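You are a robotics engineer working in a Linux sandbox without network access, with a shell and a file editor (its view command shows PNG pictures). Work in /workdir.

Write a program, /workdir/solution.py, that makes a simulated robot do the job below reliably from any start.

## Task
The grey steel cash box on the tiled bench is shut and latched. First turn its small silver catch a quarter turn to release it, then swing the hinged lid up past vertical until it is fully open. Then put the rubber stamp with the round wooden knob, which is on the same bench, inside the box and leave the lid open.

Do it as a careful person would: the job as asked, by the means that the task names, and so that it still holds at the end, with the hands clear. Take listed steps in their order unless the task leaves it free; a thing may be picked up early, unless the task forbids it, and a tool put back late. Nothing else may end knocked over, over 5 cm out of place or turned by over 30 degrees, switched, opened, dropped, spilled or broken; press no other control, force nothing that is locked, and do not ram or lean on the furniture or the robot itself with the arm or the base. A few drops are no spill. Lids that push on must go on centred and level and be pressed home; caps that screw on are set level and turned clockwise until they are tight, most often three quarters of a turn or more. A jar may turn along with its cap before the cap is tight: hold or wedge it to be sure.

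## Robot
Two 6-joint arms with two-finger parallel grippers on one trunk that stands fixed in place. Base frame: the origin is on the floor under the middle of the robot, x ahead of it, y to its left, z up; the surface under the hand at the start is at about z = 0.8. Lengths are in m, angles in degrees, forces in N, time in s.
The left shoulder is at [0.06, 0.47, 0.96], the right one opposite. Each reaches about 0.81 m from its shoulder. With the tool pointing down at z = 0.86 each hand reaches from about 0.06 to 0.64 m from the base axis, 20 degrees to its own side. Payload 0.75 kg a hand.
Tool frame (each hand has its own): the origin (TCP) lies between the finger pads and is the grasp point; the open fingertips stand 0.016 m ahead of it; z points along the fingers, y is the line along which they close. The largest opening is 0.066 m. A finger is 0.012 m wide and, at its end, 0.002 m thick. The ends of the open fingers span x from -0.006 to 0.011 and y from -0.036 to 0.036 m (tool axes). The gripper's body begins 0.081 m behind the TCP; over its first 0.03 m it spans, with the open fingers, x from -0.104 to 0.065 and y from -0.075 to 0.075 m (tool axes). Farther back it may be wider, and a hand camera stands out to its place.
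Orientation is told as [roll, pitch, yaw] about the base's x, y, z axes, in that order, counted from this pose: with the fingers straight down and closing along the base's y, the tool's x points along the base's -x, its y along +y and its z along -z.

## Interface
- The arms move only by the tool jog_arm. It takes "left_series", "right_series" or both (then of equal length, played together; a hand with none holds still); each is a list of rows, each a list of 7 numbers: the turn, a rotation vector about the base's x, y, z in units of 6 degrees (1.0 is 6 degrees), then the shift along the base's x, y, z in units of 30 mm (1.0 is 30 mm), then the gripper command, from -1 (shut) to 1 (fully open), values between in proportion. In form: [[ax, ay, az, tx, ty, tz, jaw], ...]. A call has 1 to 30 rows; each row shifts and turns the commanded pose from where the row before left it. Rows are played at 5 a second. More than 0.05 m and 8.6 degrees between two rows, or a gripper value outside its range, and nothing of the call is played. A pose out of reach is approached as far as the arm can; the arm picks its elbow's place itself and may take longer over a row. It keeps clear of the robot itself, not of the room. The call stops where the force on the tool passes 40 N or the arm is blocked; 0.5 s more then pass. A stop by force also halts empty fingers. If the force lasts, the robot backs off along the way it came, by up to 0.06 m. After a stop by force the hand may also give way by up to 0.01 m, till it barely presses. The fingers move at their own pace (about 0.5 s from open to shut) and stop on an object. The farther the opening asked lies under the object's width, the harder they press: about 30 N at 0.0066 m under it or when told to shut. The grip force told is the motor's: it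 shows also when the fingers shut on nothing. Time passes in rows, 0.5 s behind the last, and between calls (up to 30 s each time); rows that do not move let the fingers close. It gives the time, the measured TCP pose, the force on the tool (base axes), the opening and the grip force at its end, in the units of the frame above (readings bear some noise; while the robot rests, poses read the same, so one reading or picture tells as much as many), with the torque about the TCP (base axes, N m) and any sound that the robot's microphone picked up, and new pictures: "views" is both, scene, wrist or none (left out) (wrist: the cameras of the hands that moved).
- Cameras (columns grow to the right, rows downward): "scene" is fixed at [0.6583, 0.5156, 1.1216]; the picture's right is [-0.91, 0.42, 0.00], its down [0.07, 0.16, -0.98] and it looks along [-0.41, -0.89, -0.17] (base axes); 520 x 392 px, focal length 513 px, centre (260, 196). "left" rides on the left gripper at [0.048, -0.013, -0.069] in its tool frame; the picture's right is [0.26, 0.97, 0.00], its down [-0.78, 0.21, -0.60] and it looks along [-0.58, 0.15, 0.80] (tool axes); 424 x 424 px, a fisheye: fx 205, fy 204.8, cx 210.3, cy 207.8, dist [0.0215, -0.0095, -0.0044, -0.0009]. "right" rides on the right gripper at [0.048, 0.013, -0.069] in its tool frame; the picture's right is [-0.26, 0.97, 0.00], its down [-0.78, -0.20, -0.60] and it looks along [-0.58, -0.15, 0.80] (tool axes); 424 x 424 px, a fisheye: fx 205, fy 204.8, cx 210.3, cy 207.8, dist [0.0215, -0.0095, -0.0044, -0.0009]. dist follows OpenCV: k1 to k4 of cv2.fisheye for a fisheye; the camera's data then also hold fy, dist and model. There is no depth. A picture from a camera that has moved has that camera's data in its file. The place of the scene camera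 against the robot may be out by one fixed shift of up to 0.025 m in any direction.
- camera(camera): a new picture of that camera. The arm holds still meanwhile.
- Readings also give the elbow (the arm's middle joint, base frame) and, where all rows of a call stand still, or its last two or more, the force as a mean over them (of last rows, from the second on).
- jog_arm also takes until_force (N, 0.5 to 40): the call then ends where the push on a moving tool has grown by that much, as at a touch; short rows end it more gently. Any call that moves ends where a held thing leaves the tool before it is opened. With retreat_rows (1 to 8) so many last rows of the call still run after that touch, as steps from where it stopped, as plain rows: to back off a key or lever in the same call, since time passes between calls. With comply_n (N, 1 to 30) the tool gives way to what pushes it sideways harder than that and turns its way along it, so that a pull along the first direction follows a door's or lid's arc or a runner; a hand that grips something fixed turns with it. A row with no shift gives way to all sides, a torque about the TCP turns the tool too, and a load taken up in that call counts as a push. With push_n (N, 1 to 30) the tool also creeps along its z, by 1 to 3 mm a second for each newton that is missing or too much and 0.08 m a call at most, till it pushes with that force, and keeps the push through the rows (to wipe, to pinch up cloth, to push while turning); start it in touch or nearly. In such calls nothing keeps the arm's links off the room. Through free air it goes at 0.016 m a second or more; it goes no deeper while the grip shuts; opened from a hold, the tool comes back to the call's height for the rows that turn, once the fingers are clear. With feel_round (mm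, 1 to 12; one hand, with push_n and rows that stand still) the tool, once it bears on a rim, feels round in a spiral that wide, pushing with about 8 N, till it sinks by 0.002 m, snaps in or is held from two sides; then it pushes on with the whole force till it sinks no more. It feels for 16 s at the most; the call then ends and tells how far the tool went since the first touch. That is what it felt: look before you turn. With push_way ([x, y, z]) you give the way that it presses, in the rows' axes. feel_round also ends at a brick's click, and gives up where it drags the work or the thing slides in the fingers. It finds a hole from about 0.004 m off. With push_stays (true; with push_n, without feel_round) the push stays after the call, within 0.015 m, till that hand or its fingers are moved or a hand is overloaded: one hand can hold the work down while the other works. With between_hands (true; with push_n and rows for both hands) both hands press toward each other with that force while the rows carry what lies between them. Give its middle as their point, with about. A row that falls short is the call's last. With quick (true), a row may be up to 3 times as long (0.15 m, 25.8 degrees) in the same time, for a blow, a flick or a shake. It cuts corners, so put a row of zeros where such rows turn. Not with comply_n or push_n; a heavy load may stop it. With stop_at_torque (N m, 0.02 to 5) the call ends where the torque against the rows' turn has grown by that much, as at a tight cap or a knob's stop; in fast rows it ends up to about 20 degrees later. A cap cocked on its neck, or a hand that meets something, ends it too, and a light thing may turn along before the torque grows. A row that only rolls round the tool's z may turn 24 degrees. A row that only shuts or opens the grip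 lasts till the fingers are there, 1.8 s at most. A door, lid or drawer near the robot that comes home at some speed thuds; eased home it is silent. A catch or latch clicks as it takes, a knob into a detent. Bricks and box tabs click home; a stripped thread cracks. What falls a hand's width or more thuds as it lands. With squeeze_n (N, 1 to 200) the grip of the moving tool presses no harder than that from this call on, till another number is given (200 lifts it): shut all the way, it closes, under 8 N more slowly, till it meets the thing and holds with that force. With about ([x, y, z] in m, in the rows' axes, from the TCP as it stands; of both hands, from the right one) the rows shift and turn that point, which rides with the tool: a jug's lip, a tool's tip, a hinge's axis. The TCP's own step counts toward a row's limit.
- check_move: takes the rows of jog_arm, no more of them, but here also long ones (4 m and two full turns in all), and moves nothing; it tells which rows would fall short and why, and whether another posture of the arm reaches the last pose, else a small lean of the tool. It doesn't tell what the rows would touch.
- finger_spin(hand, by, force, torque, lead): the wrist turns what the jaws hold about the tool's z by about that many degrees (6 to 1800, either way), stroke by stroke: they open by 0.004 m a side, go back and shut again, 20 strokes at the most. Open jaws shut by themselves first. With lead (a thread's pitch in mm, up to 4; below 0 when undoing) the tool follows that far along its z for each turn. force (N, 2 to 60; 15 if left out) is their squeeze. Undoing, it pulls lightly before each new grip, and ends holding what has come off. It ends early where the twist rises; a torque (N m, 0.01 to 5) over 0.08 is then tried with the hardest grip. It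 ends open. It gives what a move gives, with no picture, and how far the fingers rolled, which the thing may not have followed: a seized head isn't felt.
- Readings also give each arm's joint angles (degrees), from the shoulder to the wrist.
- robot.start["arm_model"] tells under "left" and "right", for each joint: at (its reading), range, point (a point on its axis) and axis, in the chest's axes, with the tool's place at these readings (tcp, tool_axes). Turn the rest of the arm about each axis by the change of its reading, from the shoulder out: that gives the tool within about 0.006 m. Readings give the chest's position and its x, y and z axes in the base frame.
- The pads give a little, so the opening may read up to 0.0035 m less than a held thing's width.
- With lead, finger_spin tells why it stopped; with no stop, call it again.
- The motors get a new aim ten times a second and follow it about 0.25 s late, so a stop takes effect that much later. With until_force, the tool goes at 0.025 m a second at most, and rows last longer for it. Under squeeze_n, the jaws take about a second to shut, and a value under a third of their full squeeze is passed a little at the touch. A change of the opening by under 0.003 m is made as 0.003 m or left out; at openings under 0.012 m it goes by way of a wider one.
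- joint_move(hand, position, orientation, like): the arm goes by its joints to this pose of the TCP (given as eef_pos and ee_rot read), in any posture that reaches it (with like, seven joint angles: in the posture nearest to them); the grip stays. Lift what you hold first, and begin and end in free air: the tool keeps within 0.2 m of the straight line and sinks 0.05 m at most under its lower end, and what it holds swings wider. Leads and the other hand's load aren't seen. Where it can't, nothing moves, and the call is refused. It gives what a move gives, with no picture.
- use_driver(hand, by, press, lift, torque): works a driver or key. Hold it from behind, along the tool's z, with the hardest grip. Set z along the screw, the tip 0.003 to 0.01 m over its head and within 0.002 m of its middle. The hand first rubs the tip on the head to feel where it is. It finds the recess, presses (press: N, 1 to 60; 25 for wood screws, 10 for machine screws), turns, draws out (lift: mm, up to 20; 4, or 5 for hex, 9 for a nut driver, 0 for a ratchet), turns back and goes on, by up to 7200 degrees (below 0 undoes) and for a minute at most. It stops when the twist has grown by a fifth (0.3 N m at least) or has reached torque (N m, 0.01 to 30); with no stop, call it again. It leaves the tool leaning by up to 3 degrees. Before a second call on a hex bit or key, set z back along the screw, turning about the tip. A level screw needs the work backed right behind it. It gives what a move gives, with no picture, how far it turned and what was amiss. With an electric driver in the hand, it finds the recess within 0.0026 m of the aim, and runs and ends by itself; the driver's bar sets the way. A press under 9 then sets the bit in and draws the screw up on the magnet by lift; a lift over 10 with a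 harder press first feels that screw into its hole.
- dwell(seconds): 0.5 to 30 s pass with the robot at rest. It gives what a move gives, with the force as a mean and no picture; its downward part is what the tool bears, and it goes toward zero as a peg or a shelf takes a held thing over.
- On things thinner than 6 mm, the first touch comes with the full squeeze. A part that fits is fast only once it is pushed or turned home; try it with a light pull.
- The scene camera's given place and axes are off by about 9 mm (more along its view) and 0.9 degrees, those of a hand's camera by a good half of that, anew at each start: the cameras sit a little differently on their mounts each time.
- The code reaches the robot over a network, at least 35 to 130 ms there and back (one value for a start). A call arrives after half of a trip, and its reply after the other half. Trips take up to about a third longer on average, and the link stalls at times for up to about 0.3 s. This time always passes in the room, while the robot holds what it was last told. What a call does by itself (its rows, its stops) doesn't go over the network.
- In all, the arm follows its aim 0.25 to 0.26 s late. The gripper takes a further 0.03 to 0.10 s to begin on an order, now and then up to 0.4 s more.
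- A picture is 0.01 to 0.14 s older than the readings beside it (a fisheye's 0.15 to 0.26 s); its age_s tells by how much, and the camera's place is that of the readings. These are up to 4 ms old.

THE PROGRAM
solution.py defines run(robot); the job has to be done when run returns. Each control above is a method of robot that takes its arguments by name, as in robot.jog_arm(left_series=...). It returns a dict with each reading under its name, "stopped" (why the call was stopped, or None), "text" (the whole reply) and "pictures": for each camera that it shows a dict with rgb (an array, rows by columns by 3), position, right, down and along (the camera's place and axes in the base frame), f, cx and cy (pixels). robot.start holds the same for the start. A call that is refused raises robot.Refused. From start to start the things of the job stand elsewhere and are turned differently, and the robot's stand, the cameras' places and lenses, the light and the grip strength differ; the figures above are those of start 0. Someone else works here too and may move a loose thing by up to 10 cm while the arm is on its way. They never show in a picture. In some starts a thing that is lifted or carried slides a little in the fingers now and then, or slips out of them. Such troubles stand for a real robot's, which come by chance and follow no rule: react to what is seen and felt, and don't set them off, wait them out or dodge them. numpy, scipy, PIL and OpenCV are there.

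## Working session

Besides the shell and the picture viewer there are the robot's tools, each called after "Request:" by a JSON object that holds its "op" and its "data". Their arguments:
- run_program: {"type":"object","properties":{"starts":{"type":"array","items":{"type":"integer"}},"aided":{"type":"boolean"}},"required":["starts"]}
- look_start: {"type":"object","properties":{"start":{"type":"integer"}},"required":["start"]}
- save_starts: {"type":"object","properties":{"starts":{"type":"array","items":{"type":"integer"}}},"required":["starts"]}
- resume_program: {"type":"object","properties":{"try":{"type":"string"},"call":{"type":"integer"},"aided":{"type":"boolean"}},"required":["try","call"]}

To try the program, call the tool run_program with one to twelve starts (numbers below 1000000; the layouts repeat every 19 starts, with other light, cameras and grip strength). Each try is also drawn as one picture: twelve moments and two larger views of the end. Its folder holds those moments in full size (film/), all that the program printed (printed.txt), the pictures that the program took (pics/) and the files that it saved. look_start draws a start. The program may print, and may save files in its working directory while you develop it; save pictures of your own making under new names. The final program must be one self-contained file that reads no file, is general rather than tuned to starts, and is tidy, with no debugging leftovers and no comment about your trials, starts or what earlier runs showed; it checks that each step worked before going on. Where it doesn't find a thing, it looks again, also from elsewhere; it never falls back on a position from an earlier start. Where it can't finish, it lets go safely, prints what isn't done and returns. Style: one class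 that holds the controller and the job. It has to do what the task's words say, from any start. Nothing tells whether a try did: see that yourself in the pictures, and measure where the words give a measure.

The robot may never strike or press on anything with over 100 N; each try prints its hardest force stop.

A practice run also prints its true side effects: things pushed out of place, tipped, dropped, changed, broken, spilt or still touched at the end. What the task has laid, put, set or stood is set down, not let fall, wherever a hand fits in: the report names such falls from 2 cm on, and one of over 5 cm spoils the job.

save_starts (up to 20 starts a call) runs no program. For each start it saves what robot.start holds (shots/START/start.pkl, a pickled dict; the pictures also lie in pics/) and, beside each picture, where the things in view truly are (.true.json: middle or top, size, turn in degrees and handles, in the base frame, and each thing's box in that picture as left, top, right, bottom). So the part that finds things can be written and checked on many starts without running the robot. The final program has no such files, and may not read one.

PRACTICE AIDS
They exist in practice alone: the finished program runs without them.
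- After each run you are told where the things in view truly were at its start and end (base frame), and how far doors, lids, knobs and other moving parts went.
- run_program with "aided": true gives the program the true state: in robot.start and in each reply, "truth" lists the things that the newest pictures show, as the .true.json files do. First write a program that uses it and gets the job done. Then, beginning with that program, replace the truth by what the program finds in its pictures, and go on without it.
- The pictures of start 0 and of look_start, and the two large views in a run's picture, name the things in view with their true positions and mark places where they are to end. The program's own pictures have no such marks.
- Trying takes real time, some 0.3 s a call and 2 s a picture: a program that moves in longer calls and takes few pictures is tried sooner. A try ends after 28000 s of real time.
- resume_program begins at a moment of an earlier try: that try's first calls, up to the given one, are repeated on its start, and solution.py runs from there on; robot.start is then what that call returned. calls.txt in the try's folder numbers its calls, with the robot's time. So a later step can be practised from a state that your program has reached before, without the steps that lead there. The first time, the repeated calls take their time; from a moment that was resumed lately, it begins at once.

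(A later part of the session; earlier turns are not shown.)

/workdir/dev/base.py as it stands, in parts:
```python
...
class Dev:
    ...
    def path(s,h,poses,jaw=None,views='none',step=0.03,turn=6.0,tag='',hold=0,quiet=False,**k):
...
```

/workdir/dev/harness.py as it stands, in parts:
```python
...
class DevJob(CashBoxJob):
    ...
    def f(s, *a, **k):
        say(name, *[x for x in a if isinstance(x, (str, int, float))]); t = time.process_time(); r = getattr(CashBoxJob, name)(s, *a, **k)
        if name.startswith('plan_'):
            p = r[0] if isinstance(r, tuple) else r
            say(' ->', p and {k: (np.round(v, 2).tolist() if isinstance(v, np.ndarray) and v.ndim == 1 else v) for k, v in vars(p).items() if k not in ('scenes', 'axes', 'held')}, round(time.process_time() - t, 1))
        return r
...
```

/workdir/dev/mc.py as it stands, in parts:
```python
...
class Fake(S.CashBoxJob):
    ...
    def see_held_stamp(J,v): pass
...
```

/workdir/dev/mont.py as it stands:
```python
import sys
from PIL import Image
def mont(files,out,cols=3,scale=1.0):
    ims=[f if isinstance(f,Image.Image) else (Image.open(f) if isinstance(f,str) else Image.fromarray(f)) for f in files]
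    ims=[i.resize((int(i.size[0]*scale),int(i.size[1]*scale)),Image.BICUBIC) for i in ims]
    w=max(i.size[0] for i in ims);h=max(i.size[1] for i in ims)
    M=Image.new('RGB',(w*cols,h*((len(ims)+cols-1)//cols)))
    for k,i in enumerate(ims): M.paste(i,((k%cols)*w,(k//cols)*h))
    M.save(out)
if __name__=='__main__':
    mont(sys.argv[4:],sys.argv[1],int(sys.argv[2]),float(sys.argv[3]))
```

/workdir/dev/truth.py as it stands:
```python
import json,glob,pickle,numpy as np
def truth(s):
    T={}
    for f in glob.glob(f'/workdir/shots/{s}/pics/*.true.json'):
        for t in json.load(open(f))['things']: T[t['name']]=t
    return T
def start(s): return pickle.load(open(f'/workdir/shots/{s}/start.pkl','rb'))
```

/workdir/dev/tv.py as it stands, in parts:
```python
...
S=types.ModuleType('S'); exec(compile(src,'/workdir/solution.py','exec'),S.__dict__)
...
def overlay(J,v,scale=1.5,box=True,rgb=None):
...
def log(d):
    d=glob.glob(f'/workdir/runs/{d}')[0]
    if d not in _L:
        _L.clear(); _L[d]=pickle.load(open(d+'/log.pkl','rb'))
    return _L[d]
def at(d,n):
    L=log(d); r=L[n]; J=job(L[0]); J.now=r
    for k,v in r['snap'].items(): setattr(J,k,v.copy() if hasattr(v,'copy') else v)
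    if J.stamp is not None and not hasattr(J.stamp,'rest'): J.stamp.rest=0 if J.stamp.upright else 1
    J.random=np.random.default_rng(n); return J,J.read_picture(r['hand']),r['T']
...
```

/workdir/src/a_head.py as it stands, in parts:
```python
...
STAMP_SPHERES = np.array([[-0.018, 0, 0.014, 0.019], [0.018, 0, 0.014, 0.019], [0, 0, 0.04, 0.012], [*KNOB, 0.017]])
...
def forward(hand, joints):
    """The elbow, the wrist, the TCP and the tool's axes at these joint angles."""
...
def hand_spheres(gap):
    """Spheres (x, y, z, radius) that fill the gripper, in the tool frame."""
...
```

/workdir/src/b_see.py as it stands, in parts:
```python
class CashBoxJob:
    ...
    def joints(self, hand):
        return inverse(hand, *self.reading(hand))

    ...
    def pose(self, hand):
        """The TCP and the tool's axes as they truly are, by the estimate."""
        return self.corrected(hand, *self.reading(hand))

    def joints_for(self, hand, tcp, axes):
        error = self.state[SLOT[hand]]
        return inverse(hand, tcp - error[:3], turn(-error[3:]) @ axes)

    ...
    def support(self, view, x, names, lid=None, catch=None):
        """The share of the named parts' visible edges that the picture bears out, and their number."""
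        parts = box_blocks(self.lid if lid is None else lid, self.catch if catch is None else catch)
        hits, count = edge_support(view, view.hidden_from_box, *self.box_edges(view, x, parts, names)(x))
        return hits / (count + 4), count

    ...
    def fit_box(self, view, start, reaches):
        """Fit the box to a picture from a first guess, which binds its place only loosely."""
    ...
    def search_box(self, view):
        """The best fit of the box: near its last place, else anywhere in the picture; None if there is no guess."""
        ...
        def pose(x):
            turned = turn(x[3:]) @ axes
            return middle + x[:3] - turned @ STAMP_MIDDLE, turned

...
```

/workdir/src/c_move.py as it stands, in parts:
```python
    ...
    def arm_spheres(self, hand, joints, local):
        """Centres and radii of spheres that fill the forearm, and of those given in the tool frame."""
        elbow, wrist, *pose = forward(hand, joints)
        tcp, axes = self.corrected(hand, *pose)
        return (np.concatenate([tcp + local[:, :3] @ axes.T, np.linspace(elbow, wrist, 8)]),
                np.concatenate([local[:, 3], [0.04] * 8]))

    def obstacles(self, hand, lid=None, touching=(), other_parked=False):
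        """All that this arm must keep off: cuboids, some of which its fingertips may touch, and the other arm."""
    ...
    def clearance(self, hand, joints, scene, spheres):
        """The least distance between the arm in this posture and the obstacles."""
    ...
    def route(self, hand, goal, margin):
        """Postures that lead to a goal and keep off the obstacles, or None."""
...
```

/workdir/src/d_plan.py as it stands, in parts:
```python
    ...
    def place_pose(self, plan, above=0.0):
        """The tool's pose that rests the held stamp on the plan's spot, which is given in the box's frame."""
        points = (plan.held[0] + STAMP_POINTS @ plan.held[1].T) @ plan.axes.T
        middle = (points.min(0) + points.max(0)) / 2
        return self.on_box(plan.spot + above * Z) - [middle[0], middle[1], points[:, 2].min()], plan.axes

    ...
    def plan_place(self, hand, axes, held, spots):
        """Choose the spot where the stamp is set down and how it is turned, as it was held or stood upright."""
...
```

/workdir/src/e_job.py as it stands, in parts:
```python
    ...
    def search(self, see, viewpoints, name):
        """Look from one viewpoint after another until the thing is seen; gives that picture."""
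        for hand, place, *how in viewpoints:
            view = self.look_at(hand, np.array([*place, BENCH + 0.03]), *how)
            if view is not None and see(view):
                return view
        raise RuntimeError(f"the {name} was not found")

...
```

View /workdir/runs/024_start110/film.png

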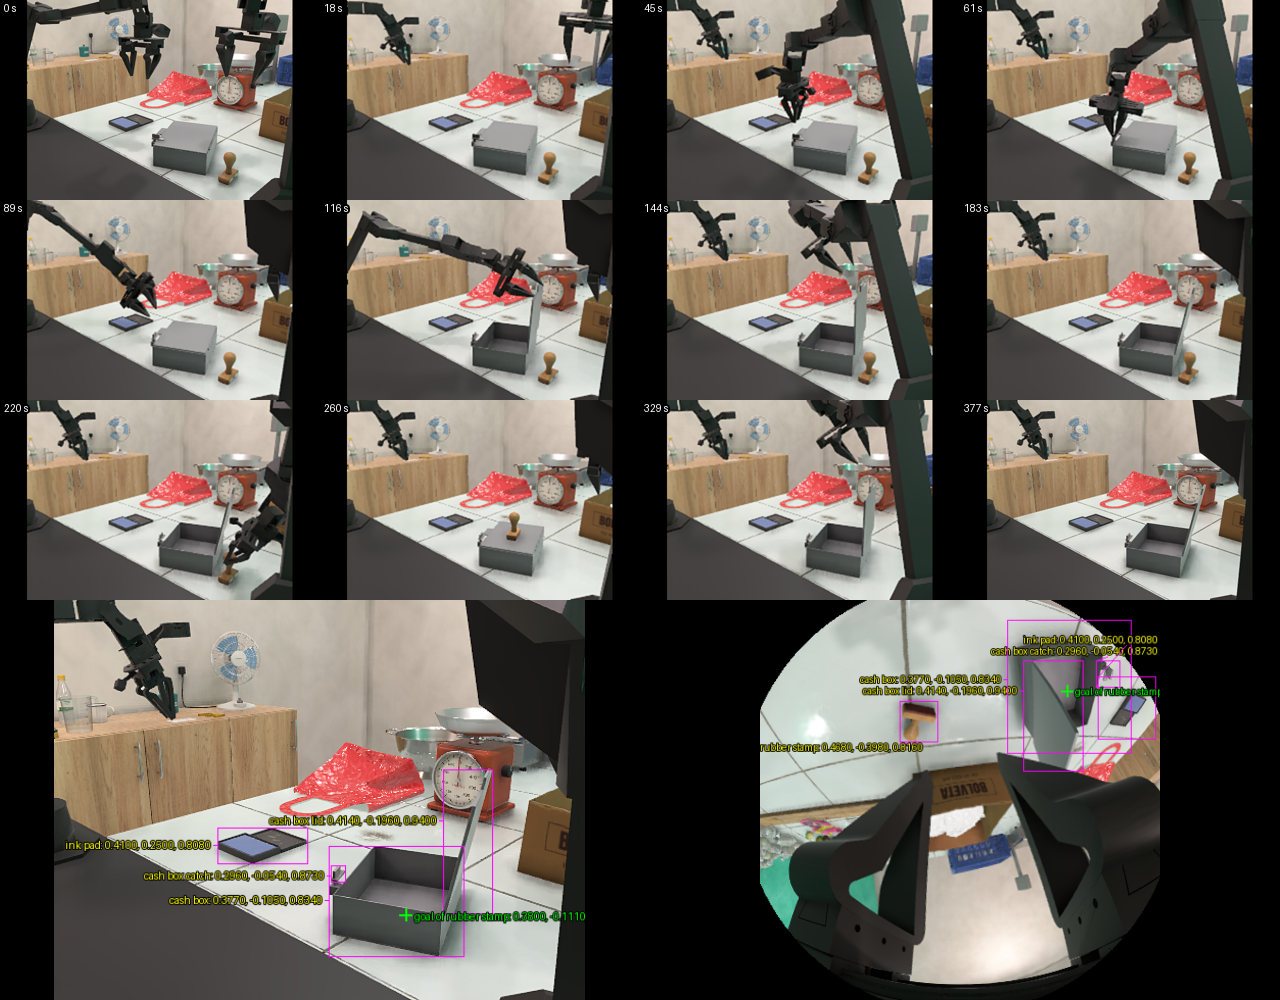

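```bash
cd /workdir && sed -n '/lid_follows/,$p' runs/024_start110/out.txt | sed -E 's/c\/l.* st None None//' | grep -v "^   settle" | cut -c1-230 | grep -vE "^ +[0-9.]+ [lr] [1-2] " | head -72
```

```text
  # 16 lid_follows True 0.8 14 true None
    115.9 l 30  [392.3, -141.1, 1014.3] F [-12.8, 19.0, -0.5] 0.18 gap 0.0366 1.7   
    118.8 l 11  [401.6, -161.8, 1013.5] F [-14.3, 22.1, 0.7] 0.13 gap 0.0381 7.1   
    120.6 l 6  [381.6, -122.1, 1034.8] F [13.1, -18.8, -0.9] -0.16 gap 0.036 0.1   
check_lid
    124.7 l 17  [297.9, 68.0, 1134.8] F [8.6, -14.3, 7.6] 0.06 gap 0.036 0.1   
    126.1 l 4  [297.3, 65.0, 1122.6] F [10.5, -15.1, 8.3] -0.05 gap 0.036 0.1   
  # 17 measure lid 88 true None
  # 17 see_box True lid 88 [0.8, 0.8, 169] [371.3, -92.2] 112 arm [0.2, 1.4, 3.6] [-2.0, 1.3, 1.3] 0.0
open_lid
plan_lid
 -> {'hand': 'right', 'flip': -1, 'first': [50, -20], 'last': [55, -10], 'slide': 0} 0.9
    135.1 l 22  [304.2, 382.9, 1065.5] F [9.3, -5.2, 7.1] -0.01 gap 0.036 0.1   
    141.8 r 30  [387.1, -152.5, 1101.8] F [-11.2, -20.5, -11.3] 0.27 gap 0.0362 0.0   
    143.7 r 5  [371.2, -114.1, 1093.6] F [-11.1, -26.0, -10.8] 0.29 gap 0.0362 0.0   
    145.1 r 4  [368.3, -117.3, 1109.1] F [14.3, 27.5, 11.4] -0.17 gap 0.0362 0.1   
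  # 18 see_box True lid 88 [0.76, 0.77, 124] [372.4, -92.7] 112 arm [-1.4, -0.3, -1.9] [2.0, 3.4, -0.8] 0.0
  # 19 see_box True lid 88 [0.78, 0.78, 122] [372.3, -92.3] 112 arm [-1.4, -0.5, -2.3] [2.0, 3.3, -0.8] 0.0
    152.4 r 3  [373.6, -123.0, 1097.5] F [11.9, 28.2, 9.9] -0.23 gap 0.0362 0.1   
  # 20 see_box True lid 88 [0.74, 0.74, 114] [372.4, -92.1] 112 arm [-1.4, -0.6, -2.7] [2.2, 3.3, -0.8] 0.0
    155.7 r 3  [376.9, -128.8, 1081.6] F [12.6, 26.5, 7.8] -0.27 gap 0.0362 0.0   
  # 21 see_box True lid 88 [0.73, 0.73, 108] [372.7, -91.7] 113 arm [-1.3, -0.8, -3.2] [2.2, 3.4, -0.8] 0.0
    158.9 r 3  [382.1, -135.3, 1066.9] F [11.2, 24.1, 7.1] -0.19 gap 0.0362 0.1   
  # 22 see_box True lid 88 [0.73, 0.74, 105] [373.4, -91.3] 113 arm [-1.3, -0.6, -4.4] [2.6, 3.5, -1.0] 0.0
    162.0 r 3  [390.0, -138.8, 1054.1] F [8.2, 17.2, 4.1] -0.24 gap 0.0362 0.2   
  # 23 see_box True lid 88 [0.76, 0.76, 100] [373.6, -90.9] 114 arm [-0.9, -0.8, -4.7] [2.7, 3.6, -0.6] 0.0
    165.2 r 3  [400.6, -149.3, 1030.1] F [11.5, 22.6, 3.6] -0.2 gap 0.0362 0.1   
    172.5 r 18  [416.9, -187.4, 1033.6] F [10.6, 20.2, 3.7] -0.23 gap 0.0365 1.0   
    174.1 r 5  [399.8, -168.5, 1072.3] F [-10.2, -19.2, -8.9] 0.18 gap 0.0362 0.0   
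check_lid
    180.8 r 30  [331.2, -358.6, 1112.3] F [10.0, 7.2, 8.6] -0.12 gap 0.0362 0.2   
    182.7 r 6  [304.8, -381.7, 1070.5] F [10.3, 5.3, 7.6] -0.02 gap 0.0362 0.0   
    188.3 l 25  [314.9, 42.6, 1106.2] F [-8.3, 14.9, -10.2] 0.04 gap 0.036 0.1   
    189.8 l 4  [313.4, 48.6, 1128.0] F [8.7, -12.6, 7.3] -0.04 gap 0.036 0.1   
  # 24 measure lid 102 true None
  # 24 see_box True lid 102 [0.9, 0.9, 169] [373.2, -90.2] 114 arm [-0.5, 1.1, 4.5] [-2.0, 1.4, 2.8] 0.0
plan_pick
 -> {'hand': 'right', 'kind': ('right', 30, -1, True)} 1.4
pick_stamp
    197.8 l 24  [303.5, 381.1, 1067.4] F [7.8, -4.9, 7.5] 0.03 gap 0.036 0.0   
    202.9 r 22  [356.6, -301.1, 934.8] F [-13.4, -3.0, -1.5] 0.01 gap 0.0522 0.1   
  # 25 see_stamp True [318.9, -244.6, 835.4] 0 0.92
    207.3 r 3  [339.7, -287.4, 941.5] F [15.7, 2.4, -1.1] 0.22 gap 0.0522 0.0   
  # 26 see_stamp True [319.7, -243.2, 836.8] 0 0.91
    210.6 r 3  [335.7, -273.8, 916.6] F [2.7, -1.0, 6.2] 0.24 gap 0.0522 0.1   
  # 27 see_stamp True [320.2, -241.3, 836.0] 0 0.94
    212.8 r 3  [327.6, -264.1, 898.3] F [2.9, -0.8, 7.8] 0.21 gap 0.0522 0.0   
  # 28 see_stamp True [320.9, -239.2, 833.8] 0 0.93
  # 29 see_stamp True [321.4, -239.0, 835.3] 0 0.93
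    217.3 r 4  [320.0, -241.0, 859.7] F [3.4, -1.1, 6.9] 0.23 gap 0.0522 0.1   
    220.0 r 4  [321.7, -238.6, 857.5] F [-8.7, -5.3, 1.2] -0.07 gap 0.029 33.3   
    221.6 r 5  [322.6, -237.2, 910.3] F [0.1, -0.2, -10.7] -0.21 gap 0.029 32.9   
  # 30 held 0.95 [2.5, -0.4, 1.2] tilt 7.2
carry_stamp right
    229.8 r 30  [293.0, -147.9, 1078.2] F [-13.2, -15.0, -10.9] -0.04 gap 0.029 33.3   ['heard: thud']
    233.8 r 17  [372.3, -83.7, 949.5] F [-11.7, -23.9, -2.3] -0.23 gap 0.029 32.8   
    235.3 r 4  [368.8, -81.4, 959.2] F [10.9, 24.6, 0.1] -0.13 gap 0.029 32.8   
  # 31 held 0.97 [2.5, -0.2, 1.2] tilt 1.3
  # 31 see_box True lid 102 [0.7, 0.73, 85] [373.4, -88.4] 114 arm [-0.2, -2.3, -8.7] [2.4, 3.7, -0.6] 0.0
  # 32 held 0.96 [2.6, -0.2, 1.2] tilt 0.7
  # 32 see_box True lid 102 [0.72, 0.72, 85] [373.3, -88.2] 114 arm [-0.0, -2.6, -8.9] [2.5, 3.7, -0.4] 0.0
set_down right
    243.4 r 6  [375.3, -81.4, 928.3] F [5.2, 16.2, 34.6] -0.45 gap 0.0264 32.1   
    244.4 r 4  [375.6, -80.8, 928.1] F [0.8, 3.3, 1.5] -0.01 gap 0.0264 32.5  stopped in row 2 (right hand): the force on the tool passed its limit at 40 N (the readings are from after the stop); the commanded pose is now the meas
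    246.6 r 5  [376.1, -77.7, 907.3] F [3.8, 10.3, 4.0] -0.01 gap 0.0202 30.4  stopped in row 5 (right hand): the force on the tool passed its limit at 40 N (the readings are from after the stop); the commanded pose is now the mea
    248.3 r 4  [377.3, -78.0, 908.8] F [-1.3, -4.1, 1.1] 0.25 gap 0.0518 0.1   
    249.9 r 5  [351.2, -50.3, 951.2] F [-9.3, -26.7, -3.8] 0.2 gap 0.052 0.1   
check_lid
    256.7 r 30  [370.5, -226.9, 1130.5] F [9.9, 12.3, 9.4] -0.04 gap 0.052 0.0   
    260.3 r 15  [306.0, -379.8, 1072.8] F [9.5, 5.9, 8.2] -0.01 gap 0.052 0.1   
    261.6 r 3  [307.5, -379.6, 1053.6] F [-0.5, 2.0, 7.8] -0.06 gap 0.052 0.0   
    267.0 l 24  [316.2, 45.5, 1102.8] F [-8.0, 15.4, -8.9] 0.0 gap 0.036 0.0   
```

```bash
cd /workdir && ls runs/024_start110 runs/024_start110/film; grep -n -E "22[0-9]\.[0-9] s|23[0-9]\.[0-9] s" runs/024_start110/calls.txt; python - <<'EOF'
import sys; sys.path.insert(0,'dev')
from tv import *
L=log('024_start110'); print([k for k in L[30] if not k.startswith(('left','right'))])
J,v,T=at('024_start110',30); J.see_held_stamp(v); J.gap['right']=0
print(J.state[:3],J.lid,J.joints('right').round(1))
sc=J.obstacles('right'); o,a=J.held
sp=np.concatenate([S.hand_spheres(.03),np.column_stack([o+S.STAMP_SPHERES[:,:3]@a.T,S.STAMP_SPHERES[:,3]])])
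print('room',J.clearance('right',J.joints('right'),sc,sp))
p=J.plan_place('right',J.pose('right')[1],J.held,S.BOX_SPOTS)[0]; g=J.joints_for('right',*J.place_pose(p,.095)); print(g.round(1))
for seed in range(6):
    J.random=np.random.default_rng(seed)
    for m in (.03,.022,.015):
        r=J.route('right',g,m)
        if r is not None: break
    print(seed,m,len(r),[round(J.clearance('right',q,sc,sp)*1000) for q in r], [round(S.forward('right',q)[2][2]*1000) for q in r[::5]])
EOF
```

```text
runs/024_start110:
calls.txt
film
film.png
log.pkl
out.txt
pics
printed.txt
solution.py

runs/024_start110/film:
00_0s.png
01_18s.png
02_45s.png
03_61s.png
04_89s.png
05_116s.png
06_144s.png
07_183s.png
08_220s.png
09_260s.png
10_329s.png
11_377s.png
104:104 220.0 s jog_arm
105:105 221.6 s jog_arm
106:106 222.5 s jog_arm
107:107 229.8 s jog_arm
108:108 233.8 s jog_arm
109:109 235.3 s jog_arm
110:110 236.3 s jog_arm
111:111 237.1 s jog_arm
112:112 239.2 s jog_arm
['stopped', 'text', 'time_s', 'chest position', 'chest axes', 'pictures', 'hand', 'T', 'n', 'snap']
[ 0.37320237 -0.09023162  1.98896044] 102 [ 26.1   3.8 120.4  33.8  57.3  74.9]
room -0.0167738563799749
[ 64.5  39.8  57.3 -35.1  99.8 -62.7]
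0 0.03 35 [-12, 0, 12, 26, 40, 48, 57, 59, 56, 51, 47, 44, 42, 40, 39, 39, 40, 41, 45, 50, 58, 67, 78, 69, 62, 52, 43, 36, 38, 44, 47, 53, 59, 61, 62] [923, 997, 1023, 1052, 1095, 1068, 998]
1 0.03 43 [-13, -10, -5, -1, 4, 10, 15, 22, 27, 28, 29, 30, 40, 33, 32, 39, 40, 39, 47, 52, 63, 80, 100, 122, 104, 87, 71, 57, 46, 38, 36, 38, 42, 46, 50, 54, 57, 60, 63, 66, 68, 68, 62] [911, 911, 912, 996, 1109, 1143, 1066, 1008, 970]
2 0.03 55 [-12, -7, -1, 6, 13, 21, 28, 36, 44, 53, 62, 71, 81, 90, 98, 106, 93, 83, 76, 73, 75, 78, 69, 59, 42, 40, 42, 56, 80, 109, 141, 175, 209, 226, 217, 204, 192, 176, 162, 148, 135, 124, 114, 105, 97, 91, 87, 84, 83, 80, 73, 68, 65, 65, 62] [909, 911, 938, 997, 1022, 1094, 1209, 1246, 1137, 1048, 988]
3 0.03 43 [-14, -2, 6, 7, 9, 12, 14, 15, 18, 24, 28, 38, 53, 71, 90, 110, 131, 152, 174, 196, 219, 238, 220, 199, 178, 158, 138, 118, 98, 79, 61, 46, 36, 32, 31, 36, 42, 48, 54, 59, 63, 66, 62] [923, 985, 1052, 1147, 1263, 1219, 1135, 1056, 985]
4 0.03 45 [-7, 12, 24, 26, 29, 32, 35, 26, 20, 17, 22, 19, 15, 19, 18, 19, 14, 16, 22, 32, 44, 57, 72, 87, 102, 117, 126, 117, 126, 126, 118, 111, 106, 100, 95, 90, 87, 85, 82, 79, 76, 72, 69, 68, 62] [909, 917, 966, 1021, 1079, 1136, 1114, 1047, 993]
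5 0.03 45 [-11, -2, 10, 22, 35, 48, 62, 63, 56, 51, 44, 32, 33, 50, 71, 96, 127, 161, 196, 217, 217, 201, 186, 171, 157, 143, 130, 119, 108, 98, 91, 84, 78, 74, 72, 71, 71, 73, 74, 74, 74, 74, 72, 70, 62] [919, 965, 1046, 1169, 1272, 1197, 1125, 1059, 1001]
```

```bash
cd /workdir && python - <<'EOF'
import sys; sys.path.insert(0,'dev')
from tv import *
def worst(J,q,sc,sp):
    c,r=J.arm_spheres('right',q,sp); b=abs((c-sc.middles[:,None])@sc.axes)-sc.halves[:,None]
    d=np.linalg.norm(b.clip(0),axis=2)+b.max(2).clip(None,0)-r; i,j=np.unravel_index(d.argmin(),d.shape); return round(d.min()*1000),i,j,sp[min(j,len(sp)-1)].round(3),sc.middles[i].round(3),sc.halves[i].round(3)
ims=[]
for n in (25,27,29,30):
    J,v,T=at('024_start110',n); sc=J.obstacles('right'); sp=S.hand_spheres(.052 if n<30 else .03)
    sc.halves[-1]*=(n==30); 
    print(n,J.stamp and J.stamp.origin.round(3),worst(J,J.joints('right'),sc,sp),J.state[9:].round(3)); ims.append(overlay(J,v,1.2))
for n in (31,32): J,v,T=at('024_start110',n); ims.append(overlay(J,v,1.2))
mont(ims,'/workdir/pics/a.png',3,1)
EOF
```

```text
25 [ 0.341 -0.26   0.798] (54, np.int64(9), np.int64(14), array([ 0.047,  0.015, -0.08 ,  0.02 ]), array([ 0.412, -0.177,  0.938]), array([0.074, 0.1  , 0.002])) [-0.    -0.    -0.002  0.022  0.029 -0.005]
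27 [ 0.318 -0.243  0.798] (21, np.int64(9), np.int64(14), array([ 0.047,  0.015, -0.08 ,  0.02 ]), array([ 0.412, -0.177,  0.938]), array([0.074, 0.1  , 0.002])) [-0.    -0.    -0.002  0.021  0.029 -0.005]
29 [ 0.32  -0.24   0.795] (10, np.int64(9), np.int64(14), array([ 0.047,  0.015, -0.08 ,  0.02 ]), array([ 0.412, -0.177,  0.938]), array([0.074, 0.1  , 0.002])) [-0.    -0.    -0.002  0.021  0.028 -0.005]
30 None (-17, np.int64(9), np.int64(14), array([ 0.047,  0.015, -0.08 ,  0.02 ]), array([ 0.412, -0.177,  0.938]), array([0.074, 0.1  , 0.002])) [-0.    -0.    -0.002  0.021  0.028 -0.005]
```

View /workdir/pics/a.png

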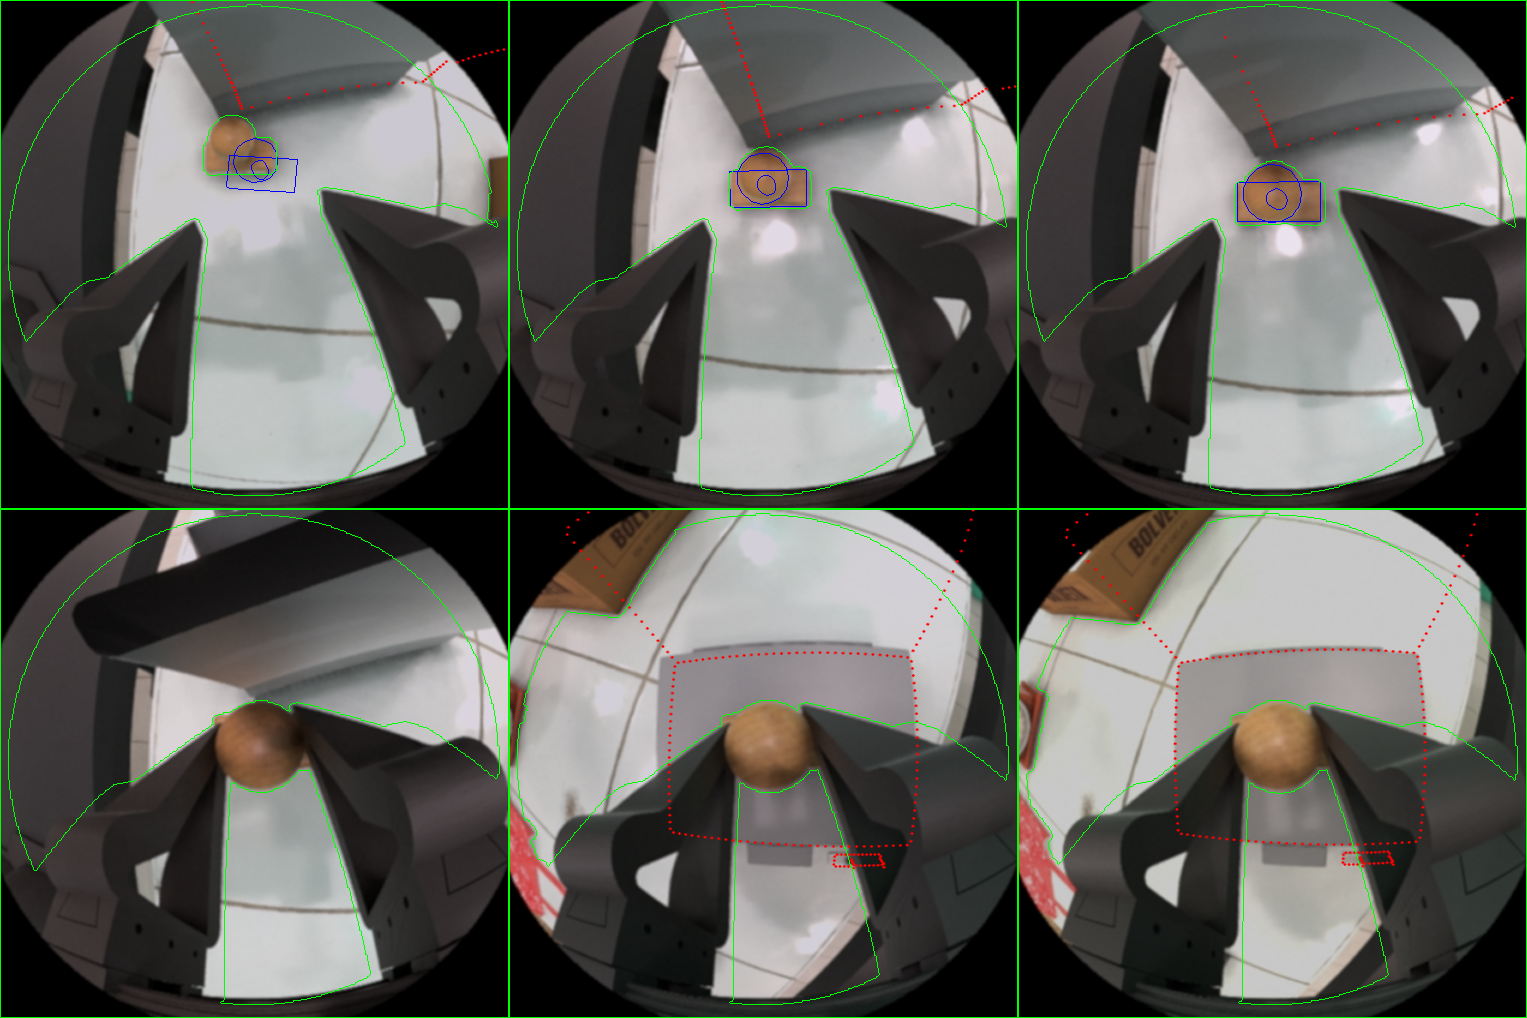

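View /workdir/runs/024_start110/film/08_220s.png

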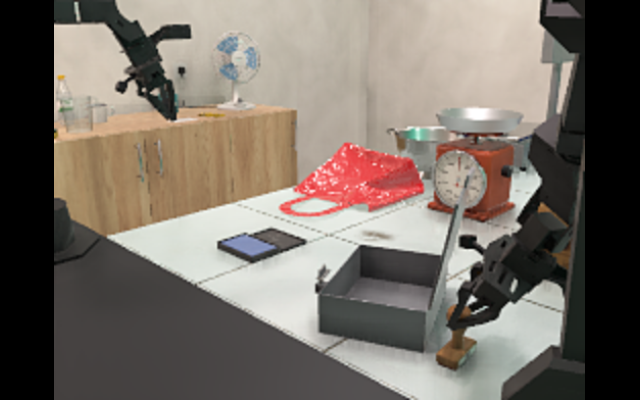

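```bash
cd /workdir && grep -A1 "^plan_lid" runs/024_start110/out.txt runs/015_start15/out.txt | grep -e "->" | cut -c1-150; sed -n '/^open_lid/,/^check_lid/p' runs/015_start15/out.txt | tail -9 | cut -c1-200; cat > dev/slide.py <<'EOF'
import glob,re,sys,numpy as np
for d in sorted(glob.glob('/workdir/runs/0*')):
    if d.split('/')[-1][:3] < sys.argv[1]: continue
    try: L=open(d+'/out.txt').read().split('\n')
    except Exception: continue
    on=False;rows=[];plan=''
    for l in L:
        if l.startswith('open_lid'): on=True;rows=[]
        if on and '->' in l: plan=re.sub(r"[{}':]|hand|first|last|->","",l)[:-4]
        m=re.search(r'^\s+([\d.]+) [lr] (\d+) .* gap ([\d.]+) ([\d.]+) c/l \[([^]]*)\] \[([^]]*)\] ([-\d.]+)',l)
        if on and m: rows.append((eval(m[5]+',')[-1],np.array(eval(m[6])),float(m[7]),float(m[4]),float(m[3])))
        if on and l.startswith('check_lid'):
            on=False
            z=[r for r in rows if r[0]<.5]
            if z and rows[-1][0]>50: a=z[-1]; b=rows[-1]; print(d.split('/')[-1],plan,'lid',b[0],'slid',round(np.linalg.norm((b[1]-a[1])[:2])*1000),'turn',b[2]-a[2],'grip',max(r[3] for r in rows))
EOF
python dev/slide.py 014
```

```text
runs/024_start110/out.txt- -> {'hand': 'left', 'flip': -1, 'first': [35, 20], 'last': [25, 0], 'slide': 0} 0.9
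runs/024_start110/out.txt- -> {'hand': 'right', 'flip': -1, 'first': [50, -20], 'last': [55, -10], 'slide': 0} 0.9
runs/024_start110/out.txt- -> {'hand': 'left', 'flip': -1, 'first': [35, 20], 'last': [25, 0], 'slide': 0} 0.8
runs/024_start110/out.txt- -> {'hand': 'right', 'flip': -1, 'first': [50, -20], 'last': [55, -10], 'slide': 0} 0.8
runs/015_start15/out.txt- -> {'hand': 'left', 'flip': -1, 'first': [35, 20], 'last': [25, 10], 'slide': 0} 0.9
    103.0 l 14  [355.9, -52.6, 981.7] F [-8.3, 12.4, 0.9] -0.23 gap 0.036 0.8 c/l [90.0, 46.5] [0.357, -0.068, 0.834] 115.0 0 st [0.33, -0.235, 0.839] 0  
    103.8 l 1  [356.0, -52.8, 981.9] F [-8.7, 12.0, 1.4] -0.27 gap 0.036 0.3 c/l [90.0, 46.7] [0.357, -0.068, 0.834] 115.0 0 st [0.33, -0.235, 0.839] 0  
    107.0 l 13  [387.1, -125.0, 1012.9] F [-9.7, 16.5, 0.3] -0.25 gap 0.036 0.1 c/l [90.0, 84.5] [0.357, -0.068, 0.834] 115.0 0 st [0.33, -0.235, 0.839] 0  
    107.8 l 1  [387.2, -125.1, 1013.0] F [-9.9, 14.5, 0.4] -0.24 gap 0.036 0.1 c/l [90.0, 84.6] [0.357, -0.068, 0.834] 115.0 0 st [0.33, -0.235, 0.839] 0  
    112.5 l 20  [403.7, -159.8, 1021.0] F [-14.2, 21.6, 0.5] -0.03 gap 0.036 0.1 c/l [90.0, 100.0] [0.357, -0.069, 0.835] 115.0 1 st [0.33, -0.235, 0.839] 0  
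    113.3 l 1  [403.7, -159.9, 1021.2] F [-13.4, 19.4, 0.2] -0.01 gap 0.036 0.5 c/l [90.0, 100.0] [0.357, -0.069, 0.835] 115.0 1 st [0.33, -0.235, 0.839] 0  
    115.1 l 6  [395.6, -117.6, 1048.1] F [14.1, -18.9, -0.9] -0.29 gap 0.036 0.1 c/l [90.0, 100.0] [0.357, -0.068, 0.834] 115.0 0 st [0.33, -0.235, 0.839] 0  
   settle [2.6, -1.8, 5.8] [-0.7, -0.4, 0.4]
check_lid
014_start2    left, flip 1,  [35, 20],  [55, 20], slide 0 lid 100.0 slid 1 turn 0.0 grip 0.8
014_start4    right, flip 1,  [35, 0],  [15, 0], slide 0 lid 100.0 slid 2 turn -1.0 grip 0.5
014_start5    left, flip -1,  [40, 50],  [55, 20], slide 0 lid 100.0 slid 1 turn 0.0 grip 1.3
014_start7    right, flip 1,  [40, 0],  [45, 0], slide 0 lid 100.0 slid 1 turn 0.0 grip 0.9
014_start8    right, flip 1,  [35, -10],  [45, 10], slide 0 lid 100.0 slid 0 turn 0.0 grip 1.0
014_start9    left, flip 1,  [35, 0],  [35, 10], slide 0 lid 100.0 slid 1 turn 0.0 grip 0.8
015_start10    left, flip -1,  [35, 10],  [45, -20], slide 0 lid 100.0 slid 0 turn 0.0 grip 0.9
015_start11    left, flip 1,  [40, 20],  [55, 20], slide 0 lid 100.0 slid 0 turn 0.0 grip 0.7
015_start12    right, flip -1,  [50, 0],  [55, -20], slide 0 lid 100.0 slid 1 turn 0.0 grip 4.7
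015_start13    right, flip 1,  [35, -10],  [45, 10], slide 0 lid 100.0 slid 0 turn 0.0 grip 0.8
015_start14    left, flip -1,  [35, 0],  [45, -10], slide 0 lid 100.0 slid 0 turn 0.0 grip 0.8
015_start15    left, flip -1,  [35, 20],  [25, 10], slide 0 lid 100.0 slid 0 turn 0.0 grip 0.8
015_start16    right, flip -1,  [35, 20],  [35, -10], slide 0 lid 100.0 slid 0 turn 0.0 grip 0.7
015_start17    left, flip 1,  [35, -10],  [25, 0], slide 0 lid 100.0 slid 5 turn 0.0 grip 0.6
015_start18    left, flip 1,  [35, 0],  [55, 30], slide 0 lid 100.0 slid 0 turn 0.0 grip 1.0
019_start10    left, flip -1,  [35, 10],  [35, -10], slide 0 lid 100.0 slid 1 turn 0.0 grip 0.4
019_start13    right, flip 1,  [35, -10],  [15, 0], slide 0 lid 100.0 slid 0 turn 0.0 grip 1.1
019_start16    left, flip 1,  [35, 10],  [55, 10], slide 0 lid 100.0 slid 1 turn 1.0 grip 0.4
019_start17    left, flip 1,  [35, -10],  [25, 0], slide 0 lid 100.0 slid 0 turn 0.0 grip 1.1
019_start18    left, flip 1,  [35, 0],  [55, 30], slide 0 lid 100.0 slid 0 turn 0.0 grip 0.9
019_start9    left, flip 1,  [40, 0],  [55, 20], slide 0 lid 100.0 slid 1 turn 0.0 grip 0.8
020_start13    right, flip 1,  [35, -10],  [35, 10], slide 0 lid 100.0 slid 5 turn -1.0 grip 0.8
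020_start21    left, flip 1,  [35, 20],  [55, 30], slide 0 lid 100.0 slid 1 turn 0.0 grip 1.0
020_start22    left, flip 1,  [35, 0],  [35, 20], slide 0 lid 100.0 slid 0 turn 0.0 grip 0.7
020_start23    right, flip 1,  [35, -10],  [5, 0], slide 0 lid 100.0 slid 4 turn -1.0 grip 0.7
020_start24    left, flip -1,  [40, 50],  [55, 20], slide 0 lid 100.0 slid 0 turn 0.0 grip 1.2
020_start32    right, flip 1,  [35, -10],  [35, 10], slide 0 lid 100.0 slid 5 turn 0.0 grip 0.7
021_start21    left, flip 1,  [35, 30],  [55, 30], slide 0 lid 100.0 slid 0 turn 0.0 grip 0.8
021_start22    left, flip 1,  [35, 0],  [55, 20], slide 0 lid 100.0 slid 0 turn 0.0 grip 0.7
021_start25    left, flip 1,  [35, -10],  [55, 10], slide 0 lid 100.0 slid 0 turn 0.0 grip 0.9
021_start32    right, flip 1,  [35, -10],  [35, 10], slide 0 lid 100.0 slid 8 turn 0.0 grip 0.9
022_start26    right, flip 1,  [40, 0],  [55, 0], slide 0 lid 100.0 slid 1 turn 0.0 grip 1.2
022_start27    right, flip 1,  [35, -10],  [45, 10], slide 0 lid 100.0 slid 3 turn 0.0 grip 0.7
022_start29    left, flip -1,  [35, 0],  [35, -10], slide 0 lid 100.0 slid 1 turn 0.0 grip 0.7
022_start30    left, flip 1,  [35, 30],  [55, 30], slide 0 lid 100.0 slid 0 turn 0.0 grip 0.9
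023_start20    left, flip -1,  [35, 10],  [35, -20], slide 0 lid 100.0 slid 0 turn 0.0 grip 0.5
023_start31    right, flip -1,  [50, 20],  [55, -10], slide 0 lid 100.0 slid 0 turn 0.0 grip 2.8
023_start33    left, flip -1,  [35, 0],  [45, -10], slide 0 lid 100.0 slid 0 turn 0.0 grip 1.0
```

View /workdir/runs/024_start110/film/05_116s.png

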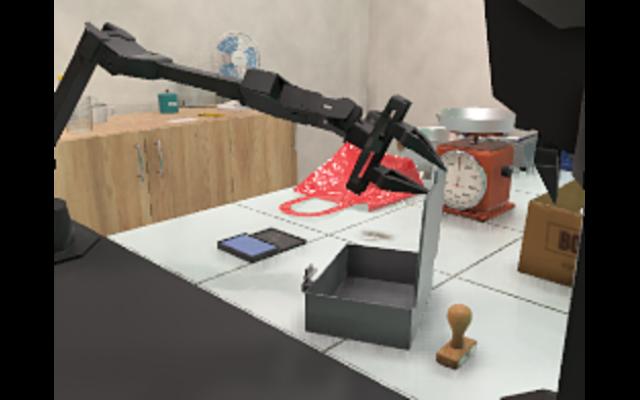

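```bash
cd /workdir && cat > dev/t16.py <<'EOF'
from tv import *
import multiprocessing as mp
def one(d):
    d=d.split('/')[-1]; out=[]
    for n,r in enumerate(log(d)):
        if 'snap' not in r or r['snap']['lid']<50 or not any(a[0]=='box' and a[1]>50 for a in r.get('asked',[])): continue
        J,v,T=at(d,n); f=J.search_box(v); a=J.support(v,f.x,['lid']); lid=J.lid; J.lid=0; g=max([J.fit_box(v,f.x,r) for r in((5,),(12,8,5))],key=lambda f:f.score); b=J.support(v,g.x,['tab'])
        out.append((d,n,r['snap']['held'] is not None,lid,round(float(f.score),2),'lid',round(float(a[0]),2),int(a[1]),'shut',round(float(g.score),2),'tab',round(float(b[0]),2),int(b[1])))
    return out
if __name__=='__main__':
    ds=sorted(sum([glob.glob(f'/workdir/runs/{a}*') for a in sys.argv[1:]],[]))
    R=sum(mp.Pool(2).map(one,ds,1),[]); print(len(R))
    print('least lid support'); [print(*r) for r in sorted(R,key=lambda r:r[6])[:14]]
    print('fewest lid points'); [print(*r) for r in sorted(R,key=lambda r:r[7])[:6]]
    print('shut best'); [print(*r) for r in sorted(R,key=lambda r:r[4]-r[9])[:8]]
EOF
python dev/t16.py 019 020 021 022 023 024
```

```text
137
least lid support
020_start24 29 True 102 0.7 lid 0.0 0 shut 0.49 tab 0.04 13
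020_start24 30 True 102 0.72 lid 0.0 0 shut 0.52 tab 0.09 13
021_start22 38 True 100 0.87 lid 0.0 0 shut 0.84 tab 0.0 0
021_start22 39 True 100 0.9 lid 0.0 0 shut 0.57 tab 0.0 2
023_start20 49 True 100 0.81 lid 0.0 0 shut 0.7 tab 0.01 8
023_start20 50 True 100 0.8 lid 0.0 0 shut 0.56 tab 0.01 10
024_start100 29 True 102 0.73 lid 0.0 0 shut 0.45 tab 0.02 16
024_start100 30 True 102 0.71 lid 0.0 0 shut 0.44 tab 0.19 18
024_start110 32 True 102 0.69 lid 0.0 15 shut 0.73 tab 0.82 18
024_start110 31 True 102 0.71 lid 0.01 14 shut 0.82 tab 0.82 18
024_start105 25 True 98 0.75 lid 0.33 2 shut 0.39 tab 0.02 18
024_start110 41 False 100 0.71 lid 0.36 31 shut 0.69 tab 0.01 18
024_start110 17 False 100 0.67 lid 0.37 33 shut 0.65 tab 0.0 18
019_start10 24 True 98 0.72 lid 0.43 3 shut 0.34 tab 0.06 18
fewest lid points
020_start24 29 True 102 0.7 lid 0.0 0 shut 0.49 tab 0.04 13
020_start24 30 True 102 0.72 lid 0.0 0 shut 0.52 tab 0.09 13
021_start22 38 True 100 0.87 lid 0.0 0 shut 0.84 tab 0.0 0
021_start22 39 True 100 0.9 lid 0.0 0 shut 0.57 tab 0.0 2
023_start20 49 True 100 0.81 lid 0.0 0 shut 0.7 tab 0.01 8
023_start20 50 True 100 0.8 lid 0.0 0 shut 0.56 tab 0.01 10
shut best
024_start110 31 True 102 0.71 lid 0.01 14 shut 0.82 tab 0.82 18
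024_start110 23 False 88 0.76 lid 0.55 24 shut 0.81 tab 0.0 0
024_start110 32 True 102 0.69 lid 0.0 15 shut 0.73 tab 0.82 18
024_start111 23 True 102 0.83 lid 0.77 16 shut 0.86 tab 0.0 0
021_start25 31 True 102 0.81 lid 0.63 7 shut 0.82 tab 0.05 3
024_start110 22 False 88 0.73 lid 0.63 26 shut 0.73 tab 0.0 0
024_start110 47 False 90 0.77 lid 0.81 23 shut 0.77 tab 0.0 0
019_start18 31 False 100 0.83 lid 0.79 32 shut 0.82 tab 0.46 18
```

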